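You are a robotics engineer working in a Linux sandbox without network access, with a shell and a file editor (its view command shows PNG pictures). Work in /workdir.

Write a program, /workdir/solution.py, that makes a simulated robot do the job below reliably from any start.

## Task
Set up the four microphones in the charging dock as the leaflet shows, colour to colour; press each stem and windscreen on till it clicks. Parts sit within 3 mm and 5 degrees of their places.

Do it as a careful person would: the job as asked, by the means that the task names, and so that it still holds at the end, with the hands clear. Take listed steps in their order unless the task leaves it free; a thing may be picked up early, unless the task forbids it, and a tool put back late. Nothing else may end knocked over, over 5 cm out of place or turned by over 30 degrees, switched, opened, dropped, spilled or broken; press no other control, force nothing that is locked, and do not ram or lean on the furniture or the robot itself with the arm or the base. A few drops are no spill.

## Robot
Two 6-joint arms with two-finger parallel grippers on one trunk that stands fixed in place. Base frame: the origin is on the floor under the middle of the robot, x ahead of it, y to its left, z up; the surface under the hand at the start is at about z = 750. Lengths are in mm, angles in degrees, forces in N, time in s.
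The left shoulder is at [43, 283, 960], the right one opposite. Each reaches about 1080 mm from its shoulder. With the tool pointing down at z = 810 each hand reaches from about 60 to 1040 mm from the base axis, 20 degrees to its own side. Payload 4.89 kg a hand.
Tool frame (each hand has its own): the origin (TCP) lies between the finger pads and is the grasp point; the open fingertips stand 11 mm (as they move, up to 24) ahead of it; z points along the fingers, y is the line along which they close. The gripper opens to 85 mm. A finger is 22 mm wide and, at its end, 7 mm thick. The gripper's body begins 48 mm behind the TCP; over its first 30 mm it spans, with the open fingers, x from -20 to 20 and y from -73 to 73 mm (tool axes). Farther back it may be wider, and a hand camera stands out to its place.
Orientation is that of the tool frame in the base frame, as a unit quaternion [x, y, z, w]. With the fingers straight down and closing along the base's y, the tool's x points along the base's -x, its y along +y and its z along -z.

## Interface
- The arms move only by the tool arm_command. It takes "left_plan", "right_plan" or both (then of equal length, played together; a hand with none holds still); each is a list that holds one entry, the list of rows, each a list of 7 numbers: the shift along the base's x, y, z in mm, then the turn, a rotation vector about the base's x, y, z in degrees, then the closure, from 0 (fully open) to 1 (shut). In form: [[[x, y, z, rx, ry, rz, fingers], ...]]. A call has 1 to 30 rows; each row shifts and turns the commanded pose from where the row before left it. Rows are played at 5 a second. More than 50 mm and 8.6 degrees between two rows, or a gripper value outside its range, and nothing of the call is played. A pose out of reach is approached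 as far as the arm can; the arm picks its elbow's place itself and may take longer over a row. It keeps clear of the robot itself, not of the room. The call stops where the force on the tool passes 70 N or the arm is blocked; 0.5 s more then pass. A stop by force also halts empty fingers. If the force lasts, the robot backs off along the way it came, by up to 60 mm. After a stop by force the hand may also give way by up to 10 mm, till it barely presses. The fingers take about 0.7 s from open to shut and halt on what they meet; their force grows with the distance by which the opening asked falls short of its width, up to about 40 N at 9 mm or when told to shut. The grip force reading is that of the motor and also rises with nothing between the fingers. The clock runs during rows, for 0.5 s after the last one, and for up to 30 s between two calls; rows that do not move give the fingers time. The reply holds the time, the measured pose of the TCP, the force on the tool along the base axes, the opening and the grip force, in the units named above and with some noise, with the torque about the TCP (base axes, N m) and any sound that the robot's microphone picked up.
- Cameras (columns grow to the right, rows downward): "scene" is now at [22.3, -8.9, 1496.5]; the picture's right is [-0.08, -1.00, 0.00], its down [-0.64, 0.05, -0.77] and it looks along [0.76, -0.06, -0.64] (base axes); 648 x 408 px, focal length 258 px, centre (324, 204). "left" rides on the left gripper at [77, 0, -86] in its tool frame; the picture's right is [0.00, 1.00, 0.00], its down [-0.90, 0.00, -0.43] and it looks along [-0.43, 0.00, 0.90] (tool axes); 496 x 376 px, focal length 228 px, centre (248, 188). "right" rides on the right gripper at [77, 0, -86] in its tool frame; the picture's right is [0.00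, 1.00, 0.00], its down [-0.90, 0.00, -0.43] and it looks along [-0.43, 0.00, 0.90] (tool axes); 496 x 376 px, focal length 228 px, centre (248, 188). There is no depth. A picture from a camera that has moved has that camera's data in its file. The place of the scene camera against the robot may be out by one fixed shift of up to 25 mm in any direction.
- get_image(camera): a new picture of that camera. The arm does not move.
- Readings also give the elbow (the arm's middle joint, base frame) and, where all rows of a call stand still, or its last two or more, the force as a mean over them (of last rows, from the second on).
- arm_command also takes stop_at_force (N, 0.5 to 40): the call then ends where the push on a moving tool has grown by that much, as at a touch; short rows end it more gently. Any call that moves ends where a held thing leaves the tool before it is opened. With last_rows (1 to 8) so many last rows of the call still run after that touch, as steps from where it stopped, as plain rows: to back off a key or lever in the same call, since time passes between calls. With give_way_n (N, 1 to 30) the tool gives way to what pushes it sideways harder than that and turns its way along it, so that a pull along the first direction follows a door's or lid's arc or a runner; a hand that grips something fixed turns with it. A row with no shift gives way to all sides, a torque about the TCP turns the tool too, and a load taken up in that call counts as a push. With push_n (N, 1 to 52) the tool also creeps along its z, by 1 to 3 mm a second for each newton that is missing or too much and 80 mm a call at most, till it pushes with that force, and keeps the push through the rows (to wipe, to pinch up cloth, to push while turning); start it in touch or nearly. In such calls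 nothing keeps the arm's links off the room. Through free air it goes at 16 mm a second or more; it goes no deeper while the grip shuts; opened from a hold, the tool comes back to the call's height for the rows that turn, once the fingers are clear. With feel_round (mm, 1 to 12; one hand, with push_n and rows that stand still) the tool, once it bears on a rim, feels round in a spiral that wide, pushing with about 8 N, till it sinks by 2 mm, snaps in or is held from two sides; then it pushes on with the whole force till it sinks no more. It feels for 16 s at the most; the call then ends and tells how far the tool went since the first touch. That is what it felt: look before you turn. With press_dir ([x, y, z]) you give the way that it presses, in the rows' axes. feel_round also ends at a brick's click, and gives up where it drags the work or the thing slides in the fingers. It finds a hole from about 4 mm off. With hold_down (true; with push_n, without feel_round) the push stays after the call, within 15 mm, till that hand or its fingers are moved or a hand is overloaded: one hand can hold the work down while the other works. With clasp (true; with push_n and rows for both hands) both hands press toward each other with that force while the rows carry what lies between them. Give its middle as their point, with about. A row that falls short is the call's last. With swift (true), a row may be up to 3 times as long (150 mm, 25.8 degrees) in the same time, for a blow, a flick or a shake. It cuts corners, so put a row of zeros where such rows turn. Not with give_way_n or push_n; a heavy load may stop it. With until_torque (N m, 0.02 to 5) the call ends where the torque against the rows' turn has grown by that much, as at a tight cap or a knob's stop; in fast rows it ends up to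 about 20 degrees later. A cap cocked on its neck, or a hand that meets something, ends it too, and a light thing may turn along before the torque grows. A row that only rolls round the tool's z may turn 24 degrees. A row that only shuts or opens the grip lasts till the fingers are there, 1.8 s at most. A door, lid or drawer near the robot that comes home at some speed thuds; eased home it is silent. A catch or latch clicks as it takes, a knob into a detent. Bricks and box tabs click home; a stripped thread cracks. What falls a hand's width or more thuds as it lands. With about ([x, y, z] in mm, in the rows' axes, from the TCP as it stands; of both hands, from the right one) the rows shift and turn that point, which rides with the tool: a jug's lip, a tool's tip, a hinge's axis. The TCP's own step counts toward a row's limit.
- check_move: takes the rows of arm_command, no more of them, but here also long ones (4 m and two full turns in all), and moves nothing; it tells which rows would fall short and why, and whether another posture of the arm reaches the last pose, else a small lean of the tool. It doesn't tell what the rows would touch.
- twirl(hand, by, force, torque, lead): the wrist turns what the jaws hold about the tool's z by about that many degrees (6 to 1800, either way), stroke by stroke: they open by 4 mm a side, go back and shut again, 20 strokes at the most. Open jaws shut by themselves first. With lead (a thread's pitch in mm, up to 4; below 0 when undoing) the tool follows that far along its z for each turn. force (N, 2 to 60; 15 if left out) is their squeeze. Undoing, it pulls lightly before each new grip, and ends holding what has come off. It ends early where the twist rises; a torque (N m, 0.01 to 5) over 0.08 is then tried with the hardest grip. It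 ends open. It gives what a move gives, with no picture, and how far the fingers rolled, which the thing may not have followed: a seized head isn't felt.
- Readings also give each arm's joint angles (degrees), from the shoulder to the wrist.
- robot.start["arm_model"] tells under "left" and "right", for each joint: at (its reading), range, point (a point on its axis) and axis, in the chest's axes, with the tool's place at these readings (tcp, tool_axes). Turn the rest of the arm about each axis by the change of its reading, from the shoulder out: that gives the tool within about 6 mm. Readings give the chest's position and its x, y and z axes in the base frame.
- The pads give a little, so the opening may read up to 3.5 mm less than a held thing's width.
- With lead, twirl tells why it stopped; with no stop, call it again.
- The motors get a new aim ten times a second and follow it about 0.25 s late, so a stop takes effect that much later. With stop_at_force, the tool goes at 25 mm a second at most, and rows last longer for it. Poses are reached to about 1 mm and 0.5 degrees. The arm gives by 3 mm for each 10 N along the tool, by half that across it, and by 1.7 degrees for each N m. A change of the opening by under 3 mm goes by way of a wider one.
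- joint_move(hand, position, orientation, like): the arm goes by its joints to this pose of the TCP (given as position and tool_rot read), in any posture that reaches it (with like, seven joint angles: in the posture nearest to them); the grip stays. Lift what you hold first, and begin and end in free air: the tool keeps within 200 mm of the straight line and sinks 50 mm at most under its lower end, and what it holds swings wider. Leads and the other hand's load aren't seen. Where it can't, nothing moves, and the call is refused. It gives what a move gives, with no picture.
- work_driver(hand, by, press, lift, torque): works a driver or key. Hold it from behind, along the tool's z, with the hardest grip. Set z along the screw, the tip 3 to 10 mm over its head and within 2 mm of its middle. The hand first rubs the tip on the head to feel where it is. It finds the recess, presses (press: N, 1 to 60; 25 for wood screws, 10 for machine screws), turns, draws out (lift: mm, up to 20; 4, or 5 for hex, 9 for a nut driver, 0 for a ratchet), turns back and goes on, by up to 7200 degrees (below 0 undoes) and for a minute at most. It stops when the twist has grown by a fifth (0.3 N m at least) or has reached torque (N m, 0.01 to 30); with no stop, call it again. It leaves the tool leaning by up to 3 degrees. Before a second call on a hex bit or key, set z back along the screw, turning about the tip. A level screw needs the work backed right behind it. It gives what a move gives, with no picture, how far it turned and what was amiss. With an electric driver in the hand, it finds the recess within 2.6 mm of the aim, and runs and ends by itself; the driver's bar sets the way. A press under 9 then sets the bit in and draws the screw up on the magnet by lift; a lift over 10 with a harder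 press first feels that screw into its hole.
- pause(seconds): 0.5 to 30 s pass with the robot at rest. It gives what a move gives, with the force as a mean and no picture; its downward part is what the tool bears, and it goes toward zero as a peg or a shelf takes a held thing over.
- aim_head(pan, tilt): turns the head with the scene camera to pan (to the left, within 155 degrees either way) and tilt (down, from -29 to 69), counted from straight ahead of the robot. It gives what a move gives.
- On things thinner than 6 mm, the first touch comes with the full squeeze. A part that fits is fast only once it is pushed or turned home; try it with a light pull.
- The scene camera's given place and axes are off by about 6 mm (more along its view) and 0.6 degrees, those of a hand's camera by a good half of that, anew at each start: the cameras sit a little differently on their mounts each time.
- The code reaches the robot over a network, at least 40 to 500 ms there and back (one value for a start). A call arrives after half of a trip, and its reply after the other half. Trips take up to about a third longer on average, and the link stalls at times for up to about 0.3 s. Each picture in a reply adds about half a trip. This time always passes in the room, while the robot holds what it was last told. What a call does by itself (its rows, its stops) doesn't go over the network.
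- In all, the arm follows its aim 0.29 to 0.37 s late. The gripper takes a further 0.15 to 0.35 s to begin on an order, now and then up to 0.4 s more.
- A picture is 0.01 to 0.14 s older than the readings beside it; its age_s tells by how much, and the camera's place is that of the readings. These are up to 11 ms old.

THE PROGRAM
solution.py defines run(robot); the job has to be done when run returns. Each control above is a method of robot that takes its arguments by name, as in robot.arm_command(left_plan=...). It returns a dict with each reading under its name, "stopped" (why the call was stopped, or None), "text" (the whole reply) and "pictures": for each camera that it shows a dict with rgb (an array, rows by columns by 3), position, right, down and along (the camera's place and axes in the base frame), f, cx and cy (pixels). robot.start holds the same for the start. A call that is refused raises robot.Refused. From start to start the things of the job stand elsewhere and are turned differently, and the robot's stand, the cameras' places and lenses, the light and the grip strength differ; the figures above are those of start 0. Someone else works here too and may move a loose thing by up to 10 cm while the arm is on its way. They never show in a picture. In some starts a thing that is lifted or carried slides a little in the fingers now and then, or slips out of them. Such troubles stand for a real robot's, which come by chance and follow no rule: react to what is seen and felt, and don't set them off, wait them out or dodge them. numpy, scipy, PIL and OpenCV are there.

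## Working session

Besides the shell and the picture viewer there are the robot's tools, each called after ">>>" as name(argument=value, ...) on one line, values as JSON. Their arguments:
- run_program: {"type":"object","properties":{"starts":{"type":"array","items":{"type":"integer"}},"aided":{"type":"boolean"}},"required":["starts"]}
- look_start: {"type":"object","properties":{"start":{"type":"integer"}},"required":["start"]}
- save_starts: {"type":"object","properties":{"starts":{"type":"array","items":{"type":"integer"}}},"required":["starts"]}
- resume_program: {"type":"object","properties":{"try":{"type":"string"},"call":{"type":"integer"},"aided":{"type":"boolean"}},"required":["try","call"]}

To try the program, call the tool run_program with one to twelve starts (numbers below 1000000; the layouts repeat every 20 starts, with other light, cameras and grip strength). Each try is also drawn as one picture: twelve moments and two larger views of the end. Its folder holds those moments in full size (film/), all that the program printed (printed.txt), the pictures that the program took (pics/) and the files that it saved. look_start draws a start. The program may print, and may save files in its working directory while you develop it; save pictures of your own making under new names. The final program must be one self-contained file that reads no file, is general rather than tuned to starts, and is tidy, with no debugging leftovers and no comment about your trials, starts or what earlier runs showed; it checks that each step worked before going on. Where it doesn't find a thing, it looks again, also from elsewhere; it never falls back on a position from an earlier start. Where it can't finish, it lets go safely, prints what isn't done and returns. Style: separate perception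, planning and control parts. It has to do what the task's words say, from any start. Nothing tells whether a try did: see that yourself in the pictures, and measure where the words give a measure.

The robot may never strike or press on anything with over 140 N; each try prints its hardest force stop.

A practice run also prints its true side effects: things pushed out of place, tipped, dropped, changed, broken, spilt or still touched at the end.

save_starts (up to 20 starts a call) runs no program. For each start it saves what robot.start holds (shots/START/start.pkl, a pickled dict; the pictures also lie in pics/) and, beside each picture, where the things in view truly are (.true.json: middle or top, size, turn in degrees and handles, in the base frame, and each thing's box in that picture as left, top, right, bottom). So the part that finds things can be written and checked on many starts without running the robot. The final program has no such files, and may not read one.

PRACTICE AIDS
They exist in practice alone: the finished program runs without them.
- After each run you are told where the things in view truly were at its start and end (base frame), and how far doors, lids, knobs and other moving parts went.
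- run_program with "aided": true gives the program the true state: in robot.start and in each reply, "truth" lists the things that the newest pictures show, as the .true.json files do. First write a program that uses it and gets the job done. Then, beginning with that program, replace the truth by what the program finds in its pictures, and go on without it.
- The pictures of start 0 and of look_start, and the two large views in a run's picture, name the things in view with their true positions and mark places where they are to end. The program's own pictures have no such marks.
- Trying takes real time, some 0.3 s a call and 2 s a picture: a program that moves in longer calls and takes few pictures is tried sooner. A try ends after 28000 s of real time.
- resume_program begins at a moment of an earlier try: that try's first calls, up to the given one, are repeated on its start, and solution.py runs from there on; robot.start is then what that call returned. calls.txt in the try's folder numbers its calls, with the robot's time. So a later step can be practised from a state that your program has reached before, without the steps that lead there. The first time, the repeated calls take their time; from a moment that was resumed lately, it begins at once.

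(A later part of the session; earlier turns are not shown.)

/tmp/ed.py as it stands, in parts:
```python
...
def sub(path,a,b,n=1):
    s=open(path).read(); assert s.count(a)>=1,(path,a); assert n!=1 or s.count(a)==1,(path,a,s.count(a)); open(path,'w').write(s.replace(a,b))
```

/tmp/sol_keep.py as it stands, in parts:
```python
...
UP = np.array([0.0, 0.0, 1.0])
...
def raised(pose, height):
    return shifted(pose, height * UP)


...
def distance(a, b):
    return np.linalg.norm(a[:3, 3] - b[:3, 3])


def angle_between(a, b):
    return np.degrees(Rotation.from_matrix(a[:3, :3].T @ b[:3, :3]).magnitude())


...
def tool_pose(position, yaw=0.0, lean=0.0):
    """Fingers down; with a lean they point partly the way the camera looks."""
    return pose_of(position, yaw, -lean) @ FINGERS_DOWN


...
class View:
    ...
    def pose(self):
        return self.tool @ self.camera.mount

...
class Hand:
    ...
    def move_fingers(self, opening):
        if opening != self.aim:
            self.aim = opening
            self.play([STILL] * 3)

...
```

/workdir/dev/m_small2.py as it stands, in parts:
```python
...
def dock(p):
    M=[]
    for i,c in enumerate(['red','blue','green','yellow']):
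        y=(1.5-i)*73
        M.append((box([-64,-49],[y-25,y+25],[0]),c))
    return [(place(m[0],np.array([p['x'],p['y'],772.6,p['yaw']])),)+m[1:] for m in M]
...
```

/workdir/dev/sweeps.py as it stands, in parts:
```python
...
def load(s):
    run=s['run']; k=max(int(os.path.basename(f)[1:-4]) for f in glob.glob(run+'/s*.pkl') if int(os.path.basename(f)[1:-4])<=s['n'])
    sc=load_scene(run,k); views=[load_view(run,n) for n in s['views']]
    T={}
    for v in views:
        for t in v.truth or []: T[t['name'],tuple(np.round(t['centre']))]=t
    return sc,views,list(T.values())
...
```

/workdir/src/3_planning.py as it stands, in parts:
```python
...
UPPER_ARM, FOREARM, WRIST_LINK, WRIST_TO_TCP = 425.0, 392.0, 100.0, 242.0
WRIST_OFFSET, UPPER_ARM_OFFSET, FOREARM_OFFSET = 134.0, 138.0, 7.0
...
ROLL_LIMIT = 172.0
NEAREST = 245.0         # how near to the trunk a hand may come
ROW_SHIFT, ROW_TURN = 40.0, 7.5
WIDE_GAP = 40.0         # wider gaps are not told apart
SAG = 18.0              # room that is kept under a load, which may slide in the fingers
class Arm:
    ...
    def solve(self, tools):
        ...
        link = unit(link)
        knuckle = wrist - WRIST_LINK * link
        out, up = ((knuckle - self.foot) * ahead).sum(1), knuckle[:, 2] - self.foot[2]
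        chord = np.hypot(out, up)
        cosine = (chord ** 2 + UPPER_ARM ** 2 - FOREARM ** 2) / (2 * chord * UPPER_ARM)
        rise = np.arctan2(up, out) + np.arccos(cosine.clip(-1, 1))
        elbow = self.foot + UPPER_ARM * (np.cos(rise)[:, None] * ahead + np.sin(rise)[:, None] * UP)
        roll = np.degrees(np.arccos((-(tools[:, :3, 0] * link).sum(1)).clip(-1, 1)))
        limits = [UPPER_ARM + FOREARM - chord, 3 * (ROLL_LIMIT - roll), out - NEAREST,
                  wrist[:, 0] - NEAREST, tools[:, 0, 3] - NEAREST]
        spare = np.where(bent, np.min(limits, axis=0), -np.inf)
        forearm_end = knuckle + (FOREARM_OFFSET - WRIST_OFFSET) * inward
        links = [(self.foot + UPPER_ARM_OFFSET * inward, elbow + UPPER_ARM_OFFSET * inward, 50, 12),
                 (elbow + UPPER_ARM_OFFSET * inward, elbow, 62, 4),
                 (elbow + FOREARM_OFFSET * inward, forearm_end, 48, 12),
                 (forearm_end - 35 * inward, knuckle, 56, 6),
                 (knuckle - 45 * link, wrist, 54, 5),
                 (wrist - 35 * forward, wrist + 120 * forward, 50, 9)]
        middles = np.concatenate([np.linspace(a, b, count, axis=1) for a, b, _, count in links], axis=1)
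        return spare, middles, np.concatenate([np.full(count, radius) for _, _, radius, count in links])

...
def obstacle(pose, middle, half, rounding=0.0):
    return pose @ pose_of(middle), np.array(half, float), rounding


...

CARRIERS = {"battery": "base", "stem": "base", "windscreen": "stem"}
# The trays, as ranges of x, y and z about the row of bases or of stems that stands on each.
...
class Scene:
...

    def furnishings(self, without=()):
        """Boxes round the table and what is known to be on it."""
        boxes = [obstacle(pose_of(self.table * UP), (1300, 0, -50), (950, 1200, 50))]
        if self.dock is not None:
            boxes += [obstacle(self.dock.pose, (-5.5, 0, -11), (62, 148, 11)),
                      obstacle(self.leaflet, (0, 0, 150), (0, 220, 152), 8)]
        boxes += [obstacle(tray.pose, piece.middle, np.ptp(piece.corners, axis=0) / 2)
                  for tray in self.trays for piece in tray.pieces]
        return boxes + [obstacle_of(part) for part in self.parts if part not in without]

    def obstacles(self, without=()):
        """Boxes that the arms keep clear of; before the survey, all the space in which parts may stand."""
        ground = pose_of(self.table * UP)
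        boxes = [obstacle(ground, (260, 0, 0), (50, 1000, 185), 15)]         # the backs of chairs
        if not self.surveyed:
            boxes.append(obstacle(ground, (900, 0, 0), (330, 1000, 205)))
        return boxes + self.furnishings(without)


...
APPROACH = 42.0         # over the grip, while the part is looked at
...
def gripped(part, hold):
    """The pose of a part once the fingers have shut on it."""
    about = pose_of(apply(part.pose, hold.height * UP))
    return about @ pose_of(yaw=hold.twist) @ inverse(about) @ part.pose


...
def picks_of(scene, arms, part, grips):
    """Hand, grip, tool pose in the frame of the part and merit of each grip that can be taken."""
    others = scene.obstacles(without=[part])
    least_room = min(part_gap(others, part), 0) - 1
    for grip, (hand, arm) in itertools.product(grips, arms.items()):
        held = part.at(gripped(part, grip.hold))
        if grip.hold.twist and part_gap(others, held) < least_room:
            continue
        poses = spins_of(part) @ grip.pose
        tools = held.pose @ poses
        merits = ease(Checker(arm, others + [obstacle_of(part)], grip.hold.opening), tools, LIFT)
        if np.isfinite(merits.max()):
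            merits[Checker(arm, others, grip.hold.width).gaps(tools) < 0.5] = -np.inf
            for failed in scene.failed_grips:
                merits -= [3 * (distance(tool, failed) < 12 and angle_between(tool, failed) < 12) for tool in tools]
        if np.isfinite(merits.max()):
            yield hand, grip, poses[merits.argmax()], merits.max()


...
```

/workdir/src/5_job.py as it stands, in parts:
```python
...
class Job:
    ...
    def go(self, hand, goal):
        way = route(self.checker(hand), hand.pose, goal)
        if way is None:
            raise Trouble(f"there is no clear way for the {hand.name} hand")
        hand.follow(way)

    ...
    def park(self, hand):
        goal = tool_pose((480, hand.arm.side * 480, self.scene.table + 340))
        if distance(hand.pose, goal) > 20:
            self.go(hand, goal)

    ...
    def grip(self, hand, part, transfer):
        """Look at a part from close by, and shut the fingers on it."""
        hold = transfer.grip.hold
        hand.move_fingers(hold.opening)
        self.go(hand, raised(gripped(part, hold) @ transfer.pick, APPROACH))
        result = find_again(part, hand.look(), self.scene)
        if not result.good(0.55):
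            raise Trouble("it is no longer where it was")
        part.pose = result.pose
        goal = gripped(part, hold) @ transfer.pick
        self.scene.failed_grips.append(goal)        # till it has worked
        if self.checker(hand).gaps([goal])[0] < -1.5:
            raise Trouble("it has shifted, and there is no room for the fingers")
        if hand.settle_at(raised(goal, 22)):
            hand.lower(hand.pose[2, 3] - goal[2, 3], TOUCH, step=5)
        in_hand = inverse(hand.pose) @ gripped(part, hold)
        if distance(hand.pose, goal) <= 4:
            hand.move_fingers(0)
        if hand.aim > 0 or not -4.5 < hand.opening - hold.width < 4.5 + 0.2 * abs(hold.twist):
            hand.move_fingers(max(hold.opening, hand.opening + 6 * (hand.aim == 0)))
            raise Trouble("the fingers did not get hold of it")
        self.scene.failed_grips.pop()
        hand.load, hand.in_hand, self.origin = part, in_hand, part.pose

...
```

View /workdir/start0/pics/000_scene.png

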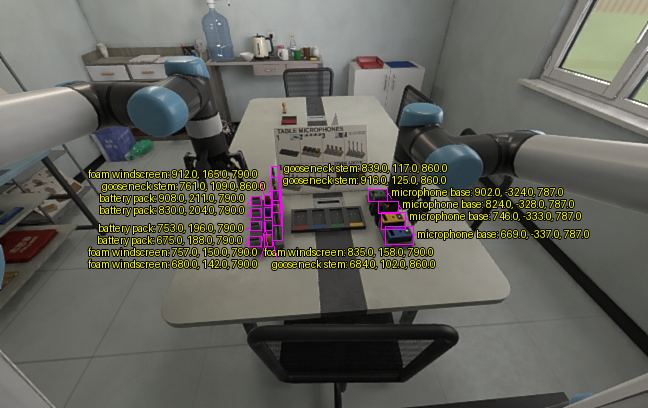

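```bash
cd /workdir; ls runs; cat dev/chair.py; cat dev/t_plan.py; cat dev/scene.py; cat dev/t_survey.py; ls shots | tr '\n' ' '
```

```text
002_start1
003_start0
004_start0
004_start5
005_start0
006_start2
006_start4
006_start6
006_start7
008_start0
008_start1
008_start10
008_start17
008_start2
008_start7
009_start2
009_start4
010_start11
010_start12
010_start3
010_start5
010_start8
010_start9
011_start13
011_start14
011_start15
011_start16
012_start40
012_start42
012_start57
013_start13
013_start14
013_start15
013_start16
014_start16
015_start102
015_start43
015_start66
015_start87
023_start1022
023_start1118
023_start1128
023_start66
024_start10
024_start13
024_start17
025_start0
import sys; sys.path.insert(0,'dev')
from ov import *
import ov
out=[]
for run in ['runs/024_start10','runs/024_start13','runs/024_start17','runs/023_start66','runs/023_start1022','runs/023_start1118']:
    dock={'10':(756,-185),'17':(806,115)}.get(run.split('start')[1],(806,-85))
    for f in sorted(glob.glob(run+'/v*.pkl')):
        d=pickle.load(open(f,'rb')); p=d['picture']; pose=stated_pose(p)
        P=np.array([[dock[0]-540,dock[1]+y,950] for y in (-230,0,200)]); L=(P-pose[:3,3])@pose[:3,:3]; px=np.array([p['cx'],p['cy']])+p['f']*L[:,:2]/L[:,2:]
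        ok=(L[:,2]>50)&(px[:,0]>5)&(px[:,0]<490)&(px[:,1]>5)&(px[:,1]<370)
        if ok.any(): print(f,ok.astype(int),px.round().tolist(),pose[:3,3].round())
import sys,pickle,json,time,glob; sys.path.insert(0,'dev')
from lib import *
def world(i):
    st=pickle.load(open(f'shots/{i}/start.pkl','rb')); th={}
    for f in glob.glob(f'shots/{i}/pics/*.true.json'):
        for t in json.load(open(f))['things']: th[(t['name'],tuple(t['centre']))]=t
    sc=Scene(); sc.colours=['red','blue','green','yellow']; sc.surveyed=True
    d={1:(806,-185),10:(756,-185),12:(806,-35),14:(806,-135),17:(806,115)}.get(i%20,(806,-85))
    sc.dock=Thing('dock',None,pose_of([*d,772]),dock_pieces(sc.colours))
    for kind,cols in dict(base='blue yellow red green',battery='yellow green blue red',stem='green red yellow blue',windscreen='yellow green blue red').items():
        L=[th[k] for k in sorted(th) if kind in k[0]]
        for c,t in zip(cols.split(),L): sc.parts.append(Thing(kind,c,pose_of([*t['centre'][:2],t['foot_top_z'][0]],t['yaw']+90)))
    sc.place_trays(); sc.leaflet=sc.dock.pose@pose_of((172,0,-22))@pose_of(pitch=LEAFLET_LEAN)
    return st,sc
def describe(g,arms,p,seat,sc,depth):
    arm=arms[g.hand]; a=p.pose@g.pick; b=raised(seat@g.spin@g.pick,g.grip.short)
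    ch=Checker(arm,sc.obstacles([p]),g.grip.hold.width,(p.kind,inverse(g.pick)))
    w=route(ch,raised(a,LIFT),raised(b,depth+HOVER-g.grip.short)); A=arm.coordinates(a); B=arm.coordinates(b)
    e=Checker(arm,sc.obstacles(),g.grip.hold.opening); w0=route(e,tool_pose((480,arm.side*480,1090)),raised(a,APPROACH))
    return f"{g.hand[0]}{-B[4]:.0f} h{g.grip.hold.height:.0f}w{g.grip.hold.width:.0f} {A[3]:.0f}>{B[3]:.0f} m{g.merit:.1f} r{len(w)}c{ch.gaps(w).min():.0f}"+(f" a{e.gaps(w0).min():.0f}" if w0 else ' NOAPPROACH')
if __name__=='__main__':
  for i in map(int,sys.argv[1:]):
    st,sc=world(i); arms={h:Arm(h,st) for h in HANDS}; t=time.time(); print(i,len(sc.trays))
    for kind in KINDS:
        out=[]; how=HANDLING[kind]
        for c in sc.colours[::-1]:
            p=sc.part(kind,c); seat=sc.seat(kind,c); g=plan_install(sc,arms,p,seat)
            if g: out.append(c[0]+':'+describe(g,arms,p,seat,sc,how.depth))
            else: out.append(c[0]+':'+('RELAY' if plan_relay(sc,arms,p,seat) else 'NONE'))
            p.pose=seat
        print('  ',kind[:4],' | '.join(out))
    print('   t',round(time.time()-t,1))
import sys,pickle; sys.path.insert(0,'dev')
from ov import *
def load_scene(run,n):
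    n=max(k for k in (int(os.path.basename(f)[1:-4]) for f in glob.glob(run+'/s[0-9]*.pkl')) if k<=n+1)
    dock,colours,leaflet,trays,parts,cams=pickle.load(open(f'{run}/s{n:03d}.pkl','rb'))
    sc=Scene(); sc.colours=colours; sc.dock=Thing('dock',None,dock,dock_pieces(colours)); sc.leaflet=leaflet; sc.trays=[Thing('tray',None,t[0],[Piece(c,None) for c in t[1]]) for t in trays if len(t)==2]; sc.surveyed=True
    sc.parts=[Thing(k,c,p,None,d) for k,c,p,d in parts]
    return sc
def arms_of(i=0):
    st=pickle.load(open(f'shots/{i}/start.pkl','rb')); return {h:Arm(h,st) for h in HANDS}
def draw_boxes(v,im,boxes,x0,y0,SC):
    d=ImageDraw.Draw(im)
    for pose,half,r in boxes:
        c=box(*[(-h-r,h+r) for h in half]); 
        for a,b in itertools.combinations(c,2):
            if (a!=b).sum()==1:
                P=apply(pose,np.linspace(a,b,30)); P=P[v.local(P)[:,2]>20]
                if len(P)>1: d.line([tuple(p) for p in (v.project(P)-(x0,y0)+0.5)*SC],fill=(255,255,0))
"""replay the survey's sweeps of earlier runs"""
import sys,time; sys.path.insert(0,'dev')
from sweeps import *
SUR=pickle.load(open('/tmp/surveys.pkl','rb')); runs=sorted({s['run'] for s in SUR}); part=int(sys.argv[1])
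for run in runs[part::2]:
    S=[s for s in SUR if s['run']==run]; sc=None; t=time.time(); T=[]
    for s in S:
        sc0,views,tr=load(s); T+=tr
        if sc is None: sc=sc0; sc.parts=[]; sc.trays=[]; sc.surveyed=False
        review(sc,views,np.array([*s['target'][:2],780])); discover(sc,views,np.array([*s['target'][:2],780]))
    errs=[]
    for p in sc.parts:
        tt=min([t for t in T if t['name']==NAME[p.kind]],key=lambda t:np.linalg.norm(p.middle-t['centre'])); e=np.linalg.norm(p.middle-tt['centre'])
        if e>2 or tilt_of(p.pose)>2: errs.append((str(p),p.middle.round(),round(e,1),round(tilt_of(p.pose))))
    print(run,len(S),'sweeps',len(sc.parts),'missing',sc.missing(),errs,round(time.time()-t),'s',flush=True)
0 1 10 1000 1001 1002 1003 1004 1005 1006 1007 1008 1009 1010 1011 1012 1013 1014 1015 1016 1017 1018 1019 1020 1021 1022 1023 1024 1025 1026 1027 1028 1029 1030 1031 1032 1033 1034 1035 1036 1037 1038 1039 1040 1041 1042 1043 1044 1045 1046 1047 1048 1049 1050 1051 1052 1053 1054 1055 1056 1057 1058 1059 1060 1061 1062 1063 1064 1065 1066 1067 1068 1069 1070 1071 1072 1073 1074 1075 1076 1077 1078 1079 1080 1081 1082 1083 1084 1085 1086 1087 1088 1089 1090 1091 1092 1093 1094 1095 1096 1097 1098 1099 11 1100 1101 1102 1103 1104 1105 1106 1107 1108 1109 1110 1111 1112 1113 1114 1115 1116 1117 1118 1119 1120 1121 1122 1123 1124 1125 1126 1127 1128 1129 1130 1131 1132 1133 1134 1135 1136 1137 1138 12 13 14 15 16 17 18 19 2 20 21 22 23 24 25 26 27 28 29 3 30 31 32 33 34 35 36 37 38 39 4 5 6 66 7 8 9 
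```

```bash
cd /workdir; grep -n "leant on" runs/*/printed.txt | cut -c1-330 | head -70; python3 - <<'E'
import pickle,numpy as np
st=pickle.load(open('shots/10/start.pkl','rb'))
print(st['chest position']); m=st['arm_model']['right']; print({k:v for k,v in m.items()})
print(st['right_position'],st['left_position'])
for i in range(20):
    st=pickle.load(open(f'shots/{i}/start.pkl','rb')); print(i,st['right_position'],st['left_position'],st['right_joint angles'][0],st['left_joint angles'][0])
E
```

```text
runs/008_start10/printed.txt:14:   [20] t47.5 r 14r d[-259.  -106.4   95.2]  at [478.4, -479.3, 1090.9] F [0.8, -0.2, 0.2] w 85.1 0.0  ['the right upper arm leant on something, up to 24 N'] 
runs/008_start10/printed.txt:15:   [21] t52.7 l 21r d[ 228.1 -624.6  -99.3]  at [709.0, -145.0, 991.7] F [-0.4, -0.8, 0.4] w 84.9 0.0  ['the right upper arm leant on something, up to 9 N'] 
runs/008_start10/printed.txt:16:   [23] t57.6 l 17r d[ -1.9 106.5   3.7]  at [707.1, -37.7, 992.7] F [0.7, -0.3, 0.5] w 84.9 0.0  ['the right upper arm leant on something, up to 8 N'] 
runs/008_start10/printed.txt:17:   [25] t64.2 l 25r d[ 29.1 -88.6  -3. ]  at [736.5, -127.7, 989.8] F [-0.2, -0.5, 0.0] w 84.9 0.0  ['the right upper arm leant on something, up to 5 N'] 
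runs/008_start10/printed.txt:18:   [27] t68.8 l 16r d[-197.1  -17.1  -11.7]  at [538.0, -143.9, 978.3] F [-0.1, -0.3, 0.5] w 84.9 0.1  ['the right upper arm leant on something, up to 6 N'] 
runs/008_start10/printed.txt:22:   [31] t76.5 l 12r d[ 45.8 232.8   5.7]  at [739.5, 106.8, 992.4] F [0.5, -0.1, -0.3] w 84.9 0.0  ['the right upper arm leant on something, up to 4 N'] 
runs/008_start10/printed.txt:23:   [33] t81.2 l 16r d[-54.4 -53.9  -4.4]  at [683.4, 52.8, 989.5] F [-0.9, -0.1, 0.5] w 84.9 0.0  ['the right upper arm leant on something, up to 4 N'] 
runs/008_start10/printed.txt:24:   [35] t85.7 l 15r d[ 56.  -48.3   4. ]  at [740.7, 5.1, 993.3] F [-0.3, 0.1, -0.5] w 84.9 0.1  ['the right upper arm leant on something, up to 4 N'] 
runs/013_start16/printed.txt:894:   [878] t1976.4 r 7r d[  0.    0.  -22.1] {'stop_at_force': 8.0} at [656.8, -227.2, 789.5] F [0.1, 0.2, 0.6] w 40.0 0.0 STOP stopped in row 7 (right hand): the arm was blocked (forearm on something outside) ['the right forearm leant on something, up to 83 N', 'hardest press of base, trunk or arm
runs/014_start16/printed.txt:1:{'stopped': 'stopped in row 7 (right hand): the arm was blocked (forearm on something outside); the commanded pose is now the measured one', 'text': "time: 1976.4\nleft_position: [477.9, 477.2, 1087.4]\nleft_tool_rot: [0.001, 1.0, 0.002, 0.0]\nleft_force: [0.1, 0.2, -0.7]\nleft_mean force: [0.34, -
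runs/024_start10/printed.txt:11:   [14] t34.8 r 14r d[-280.7 -277.    99.4]  at [477.7, -480.6, 1089.8] F [0.1, -0.8, 1.0] w 85.1 0.0  ['the right upper arm leant on something, up to 15 N'] 
runs/024_start10/printed.txt:12:   [15] t39.9 l 21r d[ 228.8 -625.   -98.9]  at [708.4, -144.1, 990.3] F [0.2, 0.0, -0.1] w 84.9 0.0  ['the right upper arm leant on something, up to 9 N'] 
runs/024_start10/printed.txt:13:   [17] t44.5 l 15r d[ -1.2 105.3   5.2]  at [708.7, -39.4, 996.9] F [0.4, -0.7, -0.2] w 84.9 0.1  ['the right upper arm leant on something, up to 5 N'] 
runs/024_start10/printed.txt:15:   [21] t55.9 l 16r d[-196.   -19.6  -11.9]  at [539.3, -145.4, 978.7] F [1.2, -0.7, 0.5] w 84.9 0.1  ['the right upper arm leant on something, up to 5 N'] 
runs/024_start10/printed.txt:50:   [42] t131.0 r 14r d[-260.6 -106.1   95.1]  at [477.4, -480.0, 1091.1] F [1.1, 0.9, -0.2] w 85.1 0.1  ['the right upper arm leant on something, up to 6 N'] 
runs/024_start10/printed.txt:52:   [45] t139.0 l 11r d[-125.7   46.2   15.1]  at [636.5, 170.6, 1002.7] F [-0.5, -0.2, 0.3] w 84.9 0.0  ['the right upper arm leant on something, up to 5 N'] 
runs/024_start10/printed.txt:57:   [51] t155.6 l 18r d[-231.6  480.1  103.2]  at [479.7, 477.9, 1091.6] F [0.5, 0.1, 0.6] w 84.9 0.0  ['the right upper arm leant on something, up to 5 N'] 
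runs/024_start10/printed.txt:300:   [282] t691.8 r 16r d[   3.6 -284.7 -161.1]  at [742.3, -366.7, 862.5] F [-0.4, -0.7, 0.2] w 30.8 0.1 STOP stopped in row 12 (right hand): the arm was blocked ['the right upper arm leant on something, up to 58 N', 'stops so far: 1'] 
runs/024_start10/printed.txt:317:   [301] t741.5 r 20r d[  33.1 -290.9 -156.6]  at [737.2, -356.7, 879.4] F [-0.6, 0.2, -0.2] w 29.9 0.1 STOP stopped in row 16 (right hand): the arm was blocked ['the right upper arm leant on something, up to 81 N', 'hardest press of base, trunk or arm so far: 32 N', 'stops so far: 2'] 
runs/024_start10/printed.txt:334:   [320] t789.8 r 16r d[ -16.1 -287.4 -161.8]  at [746.2, -373.6, 859.0] F [-0.1, 0.1, -0.1] w 30.6 0.1 STOP stopped in row 13 (right hand): the arm was blocked ['the right upper arm leant on something, up to 85 N', 'hardest press of base, trunk or arm so far: 45 N', 'stops so far: 3'] 
runs/024_start10/printed.txt:529:   [509] t1248.2 r 19r d[ 257.8  119.5 -251. ]  at [709.4, -373.7, 868.4] F [-0.6, -0.8, -0.3] w 28.5 0.0 STOP stopped in row 16 (right hand): the arm was blocked (upper arm on something outside) ['the right upper arm leant on something, up to 47 N', 'hardest press of base, trunk or arm so far: 4
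runs/024_start10/printed.txt:533:   [510] t1255.3 r 29r d[ 31.7 -28.8 121.6]  at [741.4, -402.4, 989.9] F [0.1, 0.0, 0.5] w 28.5 0.1  ['the right upper arm leant on something, up to 21 N', 'hardest press of base, trunk or arm so far: 45 N', 'stops so far: 4'] 
runs/024_start10/printed.txt:547:   [528] t1297.9 r 18r d[ -20.4 -230.3 -155.1]  at [727.7, -356.5, 854.2] F [0.7, -1.2, 1.3] w 27.8 0.1 STOP stopped in row 17 (right hand): the arm was blocked ['the right upper arm leant on something, up to 53 N', 'hardest press of base, trunk or arm so far: 45 N', 'stops so far: 5'] 
runs/024_start10/printed.txt:551:   [529] t1304.4 r 26r d[ 17.1  47.4 147.3]  at [744.6, -308.7, 1002.0] F [-0.4, -1.0, 0.2] w 27.8 0.0  ['the right upper arm leant on something, up to 5 N', 'hardest press of base, trunk or arm so far: 45 N', 'stops so far: 5'] 
runs/024_start10/printed.txt:564:   [547] t1349.2 r 17r d[  -2.1 -226.3 -155.1]  at [730.8, -352.4, 850.6] F [-0.1, -0.6, -0.2] w 28.1 0.1 STOP stopped in row 16 (right hand): the arm was blocked (upper arm on something outside) ['the right upper arm leant on something, up to 80 N', 'hardest press of base, trunk or arm so far: 4
runs/024_start10/printed.txt:568:   [548] t1356.4 r 29r d[-11.2 -29.4 145. ]  at [719.4, -382.2, 994.9] F [-0.3, 0.0, 0.1] w 28.1 0.1  ['the right upper arm leant on something, up to 11 N', 'hardest press of base, trunk or arm so far: 45 N', 'stops so far: 6'] 
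runs/024_start10/printed.txt:581:   [566] t1400.9 r 18r d[  26.2 -231.5 -150.2]  at [731.4, -351.6, 850.2] F [0.5, 0.0, 0.0] w 27.6 0.1 STOP stopped in row 17 (right hand): the arm was blocked (upper arm on something outside) ['the right upper arm leant on something, up to 62 N', 'hardest press of base, trunk or arm so far: 45 N
runs/024_start10/printed.txt:585:   [567] t1408.2 r 30r d[  8.8 -50.9 139.8]  at [741.1, -402.1, 988.6] F [0.9, 0.4, 0.1] w 27.6 0.1  ['the right upper arm leant on something, up to 15 N', 'hardest press of base, trunk or arm so far: 45 N', 'stops so far: 7'] 
runs/024_start10/printed.txt:600:   [586] t1452.1 r 19r d[ -22.6 -229.8 -155.3]  at [726.0, -354.6, 848.0] F [-0.4, 0.0, 0.7] w 27.5 0.1 STOP stopped in row 18 (right hand): the arm was blocked ['the right upper arm leant on something, up to 39 N', 'hardest press of base, trunk or arm so far: 45 N', 'stops so far: 8'] 
runs/024_start10/printed.txt:604:   [587] t1458.5 r 26r d[ 19.   45.7 153.5]  at [746.1, -308.5, 1001.8] F [0.0, -0.4, 0.7] w 27.5 0.0  ['the right upper arm leant on something, up to 11 N', 'hardest press of base, trunk or arm so far: 45 N', 'stops so far: 8'] 
runs/024_start10/printed.txt:617:   [605] t1502.3 r 17r d[  -1.7 -226.4 -154.1]  at [732.6, -353.5, 850.8] F [0.7, -0.4, 0.6] w 27.8 0.0 STOP stopped in row 16 (right hand): the arm was blocked ['the right upper arm leant on something, up to 71 N', 'hardest press of base, trunk or arm so far: 45 N', 'stops so far: 9'] 
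runs/024_start10/printed.txt:634:   [624] t1553.4 r 18r d[  25.3 -233.  -150.1]  at [732.5, -355.8, 846.4] F [-1.1, -0.4, -0.3] w 27.6 0.1 STOP stopped in row 18 (right hand): the arm was blocked (upper arm on something outside) ['the right upper arm leant on something, up to 70 N', 'hardest press of base, trunk or arm so far: 4
runs/024_start10/printed.txt:638:   [625] t1560.7 r 30r d[  7.7 -46.7 143.6]  at [740.8, -401.7, 989.1] F [-0.9, 0.1, 0.3] w 27.6 0.0  ['the right upper arm leant on something, up to 49 N', 'hardest press of base, trunk or arm so far: 49 N', 'stops so far: 10'] 
runs/024_start10/printed.txt:653:   [644] t1604.6 r 19r d[ -21.7 -229.9 -153.5]  at [731.8, -355.0, 846.1] F [-0.2, -0.3, -0.5] w 28.2 0.1 STOP stopped in row 19 (right hand): the arm was blocked ['the right upper arm leant on something, up to 40 N', 'hardest press of base, trunk or arm so far: 49 N', 'stops so far: 11'] 
runs/024_start10/printed.txt:657:   [645] t1611.1 r 26r d[ 12.9  46.1 155.4]  at [743.4, -309.1, 999.4] F [-0.6, 0.2, -0.7] w 28.2 0.0  ['the right upper arm leant on something, up to 13 N', 'hardest press of base, trunk or arm so far: 49 N', 'stops so far: 11'] 
runs/024_start10/printed.txt:735:   [725] t1790.3 r 18r d[  36.8 -244.7 -176.7]  at [729.8, -354.0, 845.6] F [-0.1, -0.4, -0.2] w 27.9 0.0 STOP stopped in row 18 (right hand): the arm was blocked (upper arm on something outside) ['the right upper arm leant on something, up to 39 N', 'hardest press of base, trunk or arm so far: 4
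runs/024_start10/printed.txt:739:   [726] t1797.5 r 29r d[-10.1 -27.7 150. ]  at [720.8, -381.2, 995.9] F [-0.4, 0.7, -0.2] w 27.9 0.2  ['the right upper arm leant on something, up to 13 N', 'hardest press of base, trunk or arm so far: 49 N', 'stops so far: 12'] 
runs/024_start10/printed.txt:753:   [744] t1842.7 r 20r d[ -23.7 -231.4 -154.6]  at [730.6, -356.8, 847.1] F [-0.3, 0.1, -0.3] w 28.0 0.0 STOP stopped in row 20 (right hand): the arm was blocked ['the right upper arm leant on something, up to 41 N', 'hardest press of base, trunk or arm so far: 49 N', 'stops so far: 13'] 
runs/024_start10/printed.txt:757:   [745] t1850.2 r 30r d[  9.6 -45.9 142.9]  at [742.2, -402.3, 990.3] F [-0.1, 0.1, -0.9] w 28.0 0.1  ['the right upper arm leant on something, up to 14 N', 'hardest press of base, trunk or arm so far: 49 N', 'stops so far: 13'] 
runs/024_start10/printed.txt:771:   [764] t1897.8 r 20r d[  -1.5 -227.1 -153.2]  at [731.6, -356.5, 847.7] F [0.0, -0.4, 0.1] w 28.4 0.0 STOP stopped in row 20 (right hand): the arm was blocked (upper arm on something outside) ['the right upper arm leant on something, up to 56 N', 'hardest press of base, trunk or arm so far: 49 
runs/024_start10/printed.txt:775:   [765] t1904.5 r 26r d[ 13.2  47.3 153.8]  at [747.5, -309.4, 1000.5] F [-0.4, 0.6, 0.1] w 28.4 0.1  ['the right upper arm leant on something, up to 10 N', 'hardest press of base, trunk or arm so far: 49 N', 'stops so far: 14'] 
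runs/024_start10/printed.txt:789:   [784] t1951.5 r 18r d[  35.6 -246.1 -175.2]  at [731.7, -356.0, 845.7] F [-0.3, -0.7, -0.1] w 28.1 0.1 STOP stopped in row 18 (right hand): the arm was blocked (upper arm on something outside) ['the right upper arm leant on something, up to 48 N', 'hardest press of base, trunk or arm so far: 4
runs/024_start10/printed.txt:793:   [785] t1958.7 r 28r d[-11.9 -25.9 149.9]  at [721.9, -383.3, 994.9] F [0.1, 0.2, -0.3] w 28.1 0.0  ['the right upper arm leant on something, up to 24 N', 'hardest press of base, trunk or arm so far: 49 N', 'stops so far: 15'] 
runs/024_start10/printed.txt:807:   [803] t2004.4 r 20r d[ -21.6 -231.5 -155.2]  at [733.9, -358.2, 844.2] F [-0.9, 0.3, -0.8] w 28.1 0.0 STOP stopped in row 20 (right hand): the arm was blocked (upper arm on something outside) ['the right upper arm leant on something, up to 65 N', 'hardest press of base, trunk or arm so far: 49
runs/024_start10/printed.txt:811:   [804] t2011.9 r 30r d[  6.2 -44.5 145.8]  at [741.1, -404.8, 990.7] F [0.7, -0.4, 0.2] w 28.1 0.1  ['the right upper arm leant on something, up to 43 N', 'hardest press of base, trunk or arm so far: 49 N', 'stops so far: 16'] 
runs/024_start10/printed.txt:825:   [823] t2058.8 r 20r d[  -2.1 -226.3 -154.7]  at [733.2, -357.9, 846.1] F [0.6, -0.1, 0.5] w 27.8 0.1 STOP stopped in row 20 (right hand): the arm was blocked (upper arm on something outside) ['the right upper arm leant on something, up to 47 N', 'hardest press of base, trunk or arm so far: 49 
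runs/024_start10/printed.txt:829:   [824] t2065.5 r 26r d[ 11.8  48.8 155.4]  at [745.5, -309.0, 1000.5] F [0.2, 0.3, -0.1] w 27.8 0.0  ['the right upper arm leant on something, up to 16 N', 'hardest press of base, trunk or arm so far: 49 N', 'stops so far: 17'] 
runs/024_start10/printed.txt:843:   [843] t2113.7 r 18r d[  38.9 -244.6 -174.7]  at [732.8, -356.6, 848.2] F [0.9, -0.2, 0.0] w 28.0 0.0 STOP stopped in row 18 (right hand): the arm was blocked (upper arm on something outside) ['the right upper arm leant on something, up to 49 N', 'hardest press of base, trunk or arm so far: 49 
runs/024_start10/printed.txt:847:   [844] t2121.2 r 30r d[-13.4 -25.3 147.4]  at [719.3, -381.7, 995.6] F [0.0, 0.0, -0.8] w 28.0 0.0  ['the right upper arm leant on something, up to 13 N', 'hardest press of base, trunk or arm so far: 49 N', 'stops so far: 18'] 
runs/024_start10/printed.txt:861:   [862] t2166.8 r 20r d[ -21.3 -230.8 -153.6]  at [735.7, -357.6, 846.3] F [0.0, 0.0, -0.4] w 27.9 0.0 STOP stopped in row 20 (right hand): the arm was blocked (upper arm on something outside) ['the right upper arm leant on something, up to 33 N', 'hardest press of base, trunk or arm so far: 49 
runs/024_start10/printed.txt:865:   [863] t2174.4 r 30r d[  4.5 -45.2 143.7]  at [740.0, -403.8, 989.9] F [0.0, 1.4, -0.5] w 27.9 0.0  ['the right upper arm leant on something, up to 9 N', 'hardest press of base, trunk or arm so far: 49 N', 'stops so far: 19'] 
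runs/024_start10/printed.txt:879:   [882] t2221.9 r 20r d[  -4.2 -228.6 -154.2]  at [733.7, -357.7, 845.5] F [0.0, -0.1, -0.9] w 27.5 0.2 STOP stopped in row 20 (right hand): the arm was blocked (upper arm on something outside) ['the right upper arm leant on something, up to 34 N', 'hardest press of base, trunk or arm so far: 49
runs/024_start10/printed.txt:883:   [883] t2228.5 r 26r d[ 11.1  48.5 156. ]  at [745.0, -309.5, 1000.9] F [-0.5, 0.3, 0.4] w 27.5 0.0  ['the right upper arm leant on something, up to 12 N', 'hardest press of base, trunk or arm so far: 49 N', 'stops so far: 20'] 
runs/024_start10/printed.txt:897:   [902] t2275.0 r 18r d[  37.9 -246.  -175.2]  at [733.4, -355.8, 845.6] F [0.6, -0.4, -0.2] w 27.6 0.2 STOP stopped in row 18 (right hand): the arm was blocked ['the right upper arm leant on something, up to 42 N', 'hardest press of base, trunk or arm so far: 49 N', 'stops so far: 21'] 
runs/024_start10/printed.txt:901:   [903] t2282.5 r 30r d[-13.6 -26.1 150. ]  at [719.6, -380.7, 994.1] F [0.4, -0.1, 0.1] w 27.6 0.0  ['the right upper arm leant on something, up to 8 N', 'hardest press of base, trunk or arm so far: 49 N', 'stops so far: 21'] 
runs/024_start10/printed.txt:915:   [921] t2328.0 r 20r d[ -22.3 -231.  -153.7]  at [734.1, -358.5, 845.5] F [-0.5, 0.2, -0.4] w 27.7 0.1 STOP stopped in row 20 (right hand): the arm was blocked (upper arm on something outside) ['the right upper arm leant on something, up to 48 N', 'hardest press of base, trunk or arm so far: 49
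runs/024_start10/printed.txt:919:   [922] t2335.5 r 30r d[  6.2 -44.2 144.5]  at [740.6, -403.5, 989.8] F [0.6, -0.2, 0.2] w 27.7 0.0  ['the right upper arm leant on something, up to 10 N', 'hardest press of base, trunk or arm so far: 49 N', 'stops so far: 22'] 
runs/024_start10/printed.txt:933:   [941] t2382.6 r 20r d[  -3.2 -226.5 -155.8]  at [734.0, -359.7, 842.8] F [0.7, -0.3, 0.0] w 27.8 0.1 STOP stopped in row 20 (right hand): the arm was blocked (upper arm on something outside) ['the right upper arm leant on something, up to 42 N', 'hardest press of base, trunk or arm so far: 49 
runs/024_start10/printed.txt:937:   [942] t2389.2 r 26r d[ 10.9  50.6 158.7]  at [744.5, -309.1, 1000.1] F [1.4, 0.1, 0.4] w 27.8 0.1  ['the right upper arm leant on something, up to 15 N', 'hardest press of base, trunk or arm so far: 49 N', 'stops so far: 23'] 
runs/024_start10/printed.txt:957:   [969] t2455.8 r 20r d[ -20.3 -229.7 -156. ]  at [735.6, -356.0, 843.8] F [-0.8, -0.1, -0.5] w 28.5 0.1 STOP stopped in row 20 (right hand): the arm was blocked ['the right upper arm leant on something, up to 44 N', 'hardest press of base, trunk or arm so far: 49 N', 'stops so far: 24'] 
runs/024_start10/printed.txt:961:   [970] t2463.3 r 30r d[-16.  -25.8 151.8]  at [719.5, -380.9, 995.6] F [0.1, 0.5, -0.2] w 28.5 0.0  ['the right upper arm leant on something, up to 12 N', 'hardest press of base, trunk or arm so far: 49 N', 'stops so far: 24'] 
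runs/024_start10/printed.txt:974:   [988] t2509.2 r 20r d[  -1.8 -227.8 -154.3]  at [733.8, -358.1, 844.9] F [-0.2, -0.3, -0.6] w 28.0 0.2 STOP stopped in row 20 (right hand): the arm was blocked (upper arm on something outside) ['the right upper arm leant on something, up to 40 N', 'hardest press of base, trunk or arm so far: 4
runs/024_start10/printed.txt:978:   [989] t2516.8 r 30r d[  6.5 -44.6 145.1]  at [740.6, -402.4, 990.3] F [-0.1, -0.5, -0.6] w 28.0 0.2  ['the right upper arm leant on something, up to 11 N', 'hardest press of base, trunk or arm so far: 49 N', 'stops so far: 25'] 
runs/024_start10/printed.txt:992:   [1008] t2563.0 r 18r d[  35.  -244.9 -176. ]  at [734.6, -356.8, 842.3] F [-0.5, 0.6, -1.2] w 28.1 0.1 STOP stopped in row 18 (right hand): the arm was blocked (upper arm on something outside) ['the right upper arm leant on something, up to 25 N', 'hardest press of base, trunk or arm so far: 4
runs/024_start10/printed.txt:1009:   [1027] t2615.6 r 20r d[ -19.5 -231.3 -155.7]  at [734.3, -357.9, 843.1] F [0.2, -0.6, -0.5] w 28.1 0.0 STOP stopped in row 20 (right hand): the arm was blocked ['the right upper arm leant on something, up to 47 N', 'hardest press of base, trunk or arm so far: 49 N', 'stops so far: 27'] 
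runs/024_start10/printed.txt:1013:   [1028] t2623.1 r 30r d[-14.6 -24.2 152.5]  at [720.7, -382.6, 995.7] F [-0.5, -0.7, -0.4] w 28.1 0.1  ['the right upper arm leant on something, up to 9 N', 'hardest press of base, trunk or arm so far: 49 N', 'stops so far: 27'] 
runs/024_start10/printed.txt:1026:   [1046] t2669.6 r 20r d[  -2.1 -225.9 -153.1]  at [737.2, -357.7, 841.2] F [-0.9, -0.1, 0.3] w 28.1 0.0  ['the right upper arm leant on something, up to 27 N', 'hardest press of base, trunk or arm so far: 49 N', 'stops so far: 27'] 
runs/024_start10/printed.txt:1028:   [1048] t2671.7 r 6r d[  0.4  -1.9 -20. ] {'stop_at_force': 8.0} at [737.1, -358.2, 833.3] F [-0.4, 0.1, 0.0] w 28.1 0.0 STOP stopped in row 5 (right hand): the arm was blocked (upper arm on something outside) ['the right upper arm leant on something, up to 80 N', 'hardest press of base, trunk
runs/024_start10/printed.txt:1029:   [1049] t2673.2 r 3r d[0. 0. 0.]  at [737.1, -357.9, 833.6] F [0.6, -0.1, -1.3] w 28.1 0.0  ['the right upper arm leant on something, up to 57 N', 'hardest press of base, trunk or arm so far: 80 N', 'stops so far: 28'] 
runs/024_start10/printed.txt:1033:   [1050] t2680.8 r 30r d[  3.2 -44.8 156.4]  at [740.1, -404.3, 989.3] F [0.4, 0.6, -0.2] w 28.1 0.1  ['the right upper arm leant on something, up to 43 N', 'hardest press of base, trunk or arm so far: 80 N', 'stops so far: 28'] 
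[-0.0, 0.0, 960.1]
{'at': [-10.26, -1.86, 0.0, 107.67, 105.92, 90.16, -10.28], 'range': [[-170.0, 170.0], [-95.0, 112.0], [0.0, 0.0], [2.0, 164.0], [-66.0, 273.0], [-170.0, 170.0], [-175.0, 175.0]], 'point': [[60.0, -420.0, 0.0], [84.6, -284.2, 0.0], [84.6, -284.2, 0.0], [47.7, -410.7, 424.8], [418.8, -477.8, 318.0], [441.4, -352.9, 318.0], [540.0, -371.0, 218.2]], 'axis': [[0.0, 0.0, 1.0], [0.1781, 0.984, 0.0], [0.0, 0.0, 0.0], [0.1781, 0.984, 0.0], [-0.1781, -0.984, 0.0], [-0.984, 0.1781, -0.0019], [0.0013, -0.0031, -1.0]], 'slides': [False, False, False, False, False, False, False], 'tcp': [540.2, -371.4, 76.1], 'tool_axes': [[-1.0, -0.0004, -0.0013], [-0.0004, 1.0, -0.0031], [0.0013, -0.0031, -1.0]]}
[540.2, -371.7, 1036.1] [613.3, 190.9, 1094.2]
0 [507.9, -236.9, 1014.1] [614.7, 216.6, 1082.8] 6.1 7.0
1 [595.1, -356.1, 1104.3] [548.9, 113.5, 1122.5] -7.6 18.6
2 [581.3, -325.8, 1017.7] [591.1, 283.0, 1113.9] -4.4 0.3
3 [568.6, -201.4, 1076.3] [547.7, 266.8, 1033.5] 9.3 2.2
4 [659.9, -292.7, 1086.3] [536.6, 162.2, 1039.8] -0.6 14.1
5 [498.9, -255.0, 1116.6] [626.4, 281.9, 1016.3] 4.0 0.4
6 [650.7, -230.8, 1068.4] [520.6, 207.3, 1083.8] 5.3 9.4
7 [529.3, -184.7, 1089.8] [536.9, 160.9, 1064.1] 11.8 14.2
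8 [502.7, -247.9, 1072.7] [609.3, 294.7, 1120.4] 4.8 -0.9
9 [707.8, -315.0, 1021.5] [674.2, 217.0, 1021.8] -2.6 6.3
10 [540.2, -371.7, 1036.1] [613.3, 190.9, 1094.2] -10.3 9.6
11 [528.8, -185.8, 1067.0] [538.5, 155.6, 1106.3] 11.7 14.7
12 [540.2, -149.4, 1070.7] [611.6, 330.2, 1091.0] 15.3 -4.7
13 [690.7, -303.4, 1016.0] [666.4, 272.0, 1085.2] -1.6 1.3
14 [587.1, -322.3, 1079.6] [583.7, 189.4, 1112.6] -4.0 10.2
15 [626.3, -282.4, 1107.6] [509.3, 234.7, 1027.9] 0.4 6.4
16 [527.5, -306.4, 1053.9] [575.8, 270.0, 1023.3] -2.5 1.8
17 [550.9, -101.7, 1086.7] [601.5, 395.7, 1076.4] 19.7 -11.8
18 [625.4, -290.3, 1049.4] [524.9, 196.9, 1123.5] -0.5 10.5
19 [595.3, -257.6, 1055.3] [631.6, 293.0, 1073.0] 3.0 -0.7
```

```bash
cd /workdir; cp -r src dev/src_v7; cat dev/ed.py; python3 - <<'E'
import sys; sys.path.insert(0,'dev')
from ed import sub
P='src/3_planning.py'; J='src/5_job.py'
sub(P,'''        limits = [UPPER_ARM + FOREARM - chord, 3 * (ROLL_LIMIT - roll), out - NEAREST,
                  wrist[:, 0] - NEAREST, tools[:, 0, 3] - NEAREST]
''','''        x, y = tools[:, :2, 3].T
        limits = [UPPER_ARM + FOREARM - chord, 3 * (ROLL_LIMIT - roll), out - NEAREST, wrist[:, 0] - NEAREST,
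                  x - NEAREST, self.side * y + WAITING[1] - 150 + (x - WAITING[0] - 80).clip(0)]
''')
sub(P,'''        links = [(self.foot + UPPER_ARM_OFFSET * inward, elbow + UPPER_ARM_OFFSET * inward, 50, 12),
''','''        links = [(self.foot + 160 * inward, self.foot, 70, 1),
                 (self.foot + UPPER_ARM_OFFSET * inward, elbow + UPPER_ARM_OFFSET * inward, 50, 12),
''')
sub(P,'''                 (forearm_end - 35 * inward, knuckle, 56, 6),
''','''                 (forearm_end - 35 * inward, forearm_end + 15 * inward, 68, 3),
                 (forearm_end + 40 * inward, knuckle, 56, 4),
''')
sub(P,'''NEAREST = 245.0         # how near to the trunk a hand may come
''','''NEAREST = 245.0         # how near to the trunk a hand may come
WAITING = (520.0, 400.0, 340.0)     # where the idle hand waits: ahead, to its side and over the table
''')
sub(P,'''        boxes = [obstacle(ground, (260, 0, 0), (50, 1000, 185), 15)]         # the backs of chairs
''','''        near, far = (200, 310) if self.dock is None else self.dock.pose[0, 3] - np.array(CHAIRS)
        boxes = [obstacle(ground, ((near + far) / 2, 0, 0), ((far - near) / 2, 1000, 186), 18)]
''')
sub(P,'''CARRIERS = {"battery"''','''CHAIRS = (556, 496)     # how far before the dock the strip begins and ends that is left to the backs of chairs
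CARRIERS = {"battery"''')
sub(P,'''    def furnishings(self, without=()):''','''    def discredit(self, tools):
        """What speaks against gripping at each tool pose: its likeness to the grips that came to nothing."""
        doubts = np.zeros(len(tools))
        for failed in self.failed_grips:
            apart = np.linalg.norm(tools[:, :3, 3] - failed[:3, 3], axis=1)
            cosine = ((tools[:, :3, :3] * failed[:3, :3]).sum((1, 2)) - 1) / 2
            doubts += 3 * (1 - apart / 60 - np.degrees(np.arccos(cosine.clip(-1, 1))) / 45).clip(0)
        return np.where(doubts < 7, doubts, np.inf)

    def furnishings(self, without=()):''')
sub(P,'''            for failed in scene.failed_grips:
                merits -= [3 * (distance(tool, failed) < 12 and angle_between(tool, failed) < 12) for tool in tools]
''','''            merits -= scene.discredit(tools)
''')
sub(J,'''        goal = tool_pose((480, hand.arm.side * 480, self.scene.table + 340))
''','''        goal = tool_pose(np.multiply(WAITING, (1, hand.arm.side, 1)) + self.scene.table * UP)
''')
sub(J,'''        hand.move_fingers(hold.opening)
        self.go(hand, raised(gripped(part, hold) @ transfer.pick, APPROACH))
''','''        self.scene.failed_grips.append(gripped(part, hold) @ transfer.pick)     # till it has worked
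        hand.move_fingers(hold.opening)
        self.go(hand, raised(gripped(part, hold) @ transfer.pick, APPROACH))
''')
sub(J,'''        self.scene.failed_grips.append(goal)        # till it has worked
''','')
E
sed -i 's/tool_pose((480,arm.side\*480,1090))/tool_pose((520,arm.side*400,1090))/' dev/t_plan.py
./build.sh; export OMP_NUM_THREADS=1 OPENBLAS_NUM_THREADS=1
(python3 dev/t_plan.py 0 1 2 3 4 5 6 7 8 9 > /tmp/p1.txt 2>&1 &) ; python3 dev/t_plan.py 10 11 12 13 14 15 16 17 18 19 > /tmp/p2.txt 2>&1; sleep 20; cat /tmp/p1.txt /tmp/p2.txt | grep -c -E "RELAY|NONE|NOAPP"; grep -A5 -E "^(1|10|17) " /tmp/p1.txt /tmp/p2.txt -h;  cat /tmp/p1.txt /tmp/p2.txt | grep -E "RELAY|NONE|NOAPP|Error"
```

```text
import re
def sub(path,a,b,n=1):
    s=open(path).read(); assert s.count(a)>=1,(path,a); assert n!=1 or s.count(a)==1,(path,a,s.count(a)); open(path,'w').write(s.replace(a,b))
0
1 2
   base y:r-0 h25w50 91>0 m8.6 r18c7 a27 | g:r-0 h25w50 91>0 m8.6 r18c7 a27 | b:r-0 h25w50 91>0 m8.6 r19c7 a27 | r:r-0 h25w50 91>0 m8.6 r19c7 a27
   batt y:r-0 h34w36 -7>0 m8.2 r23c6 a9 | g:r-0 h34w36 -7>0 m8.2 r28c6 a8 | b:r15 h34w36 -7>0 m6.7 r14c6 a17 | r:l10 h34w36 -7>0 m6.7 r22c6 a12
   stem y:r10 h165w11 -7>0 m8.1 r13c7 a24 | g:r-0 h165w11 -7>0 m9.0 r11c7 a24 | b:r20 h165w11 23>0 m6.8 r10c7 a23 | r:r-0 h165w11 -7>0 m9.0 r7c7 a24
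   wind y:r-0 h19w28 68>0 m8.7 r16c6 a19 | g:r-0 h19w28 68>0 m8.7 r15c6 a18 | b:r-5 h19w28 -112>0 m7.8 r20c6 a18 | r:l20 h19w28 -82>0 m6.6 r16c6 a16
   t 27.9
--
10 2
   base y:r-0 h25w50 92>0 m8.6 r18c7 a17 | g:r-0 h25w50 92>0 m8.6 r18c7 a17 | b:r-0 h25w50 92>0 m8.5 r19c7 a17 | r:r-0 h25w50 92>0 m8.6 r20c7 a17
   batt y:r-0 h34w36 2>0 m8.2 r22c6 a9 | g:r-0 h34w36 2>0 m8.2 r18c6 a9 | b:r-0 h34w36 2>0 m8.0 r18c6 a9 | r:l-0 h34w36 2>0 m7.8 r18c6 a9
   stem y:r-0 h165w11 2>0 m9.0 r13c7 a20 | g:r-0 h165w11 2>0 m9.0 r11c7 a20 | b:l10 h165w11 -13>-15 m8.0 r10c7 a19 | r:r-0 h165w11 2>0 m9.0 r7c7 a20
   wind y:r-0 h19w28 -73>0 m8.7 r16c6 a19 | g:r-0 h19w28 -73>0 m8.7 r15c6 a19 | b:r-0 h19w28 -73>0 m8.7 r15c6 a19 | r:l-0 h19w28 -73>0 m8.4 r15c6 a19
   t 26.9
--
17 2
   base y:l-0 h25w50 94>0 m8.6 r19c7 a27 | g:r-0 h25w50 94>0 m8.3 r20c7 a27 | b:l-0 h25w50 94>0 m8.6 r19c7 a27 | r:l-15 h25w50 94>0 m6.0 r21c7 a25
   batt y:l-0 h34w36 0>0 m8.2 r21c6 a9 | g:l-0 h34w36 0>0 m8.2 r16c6 a9 | b:l-0 h34w36 0>0 m8.2 r16c6 a9 | r:l-0 h34w14 -90>90 m7.3 r39c6 a30
   stem y:l-0 h165w11 0>0 m9.0 r13c7 a26 | g:l-0 h165w11 0>0 m9.0 r10c7 a26 | b:l5 h165w11 0>0 m8.2 r9c7 a25 | r:l-0 h165w11 0>0 m9.0 r6c7 a26
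   wind y:l-0 h19w28 -75>0 m8.5 r15c6 a19 | g:l-0 h19w28 -75>0 m8.7 r15c6 a19 | b:l-0 h19w28 -75>0 m8.7 r14c6 a19 | r:l-0 h19w28 -75>0 m8.7 r15c6 a19
   t 28.0
```

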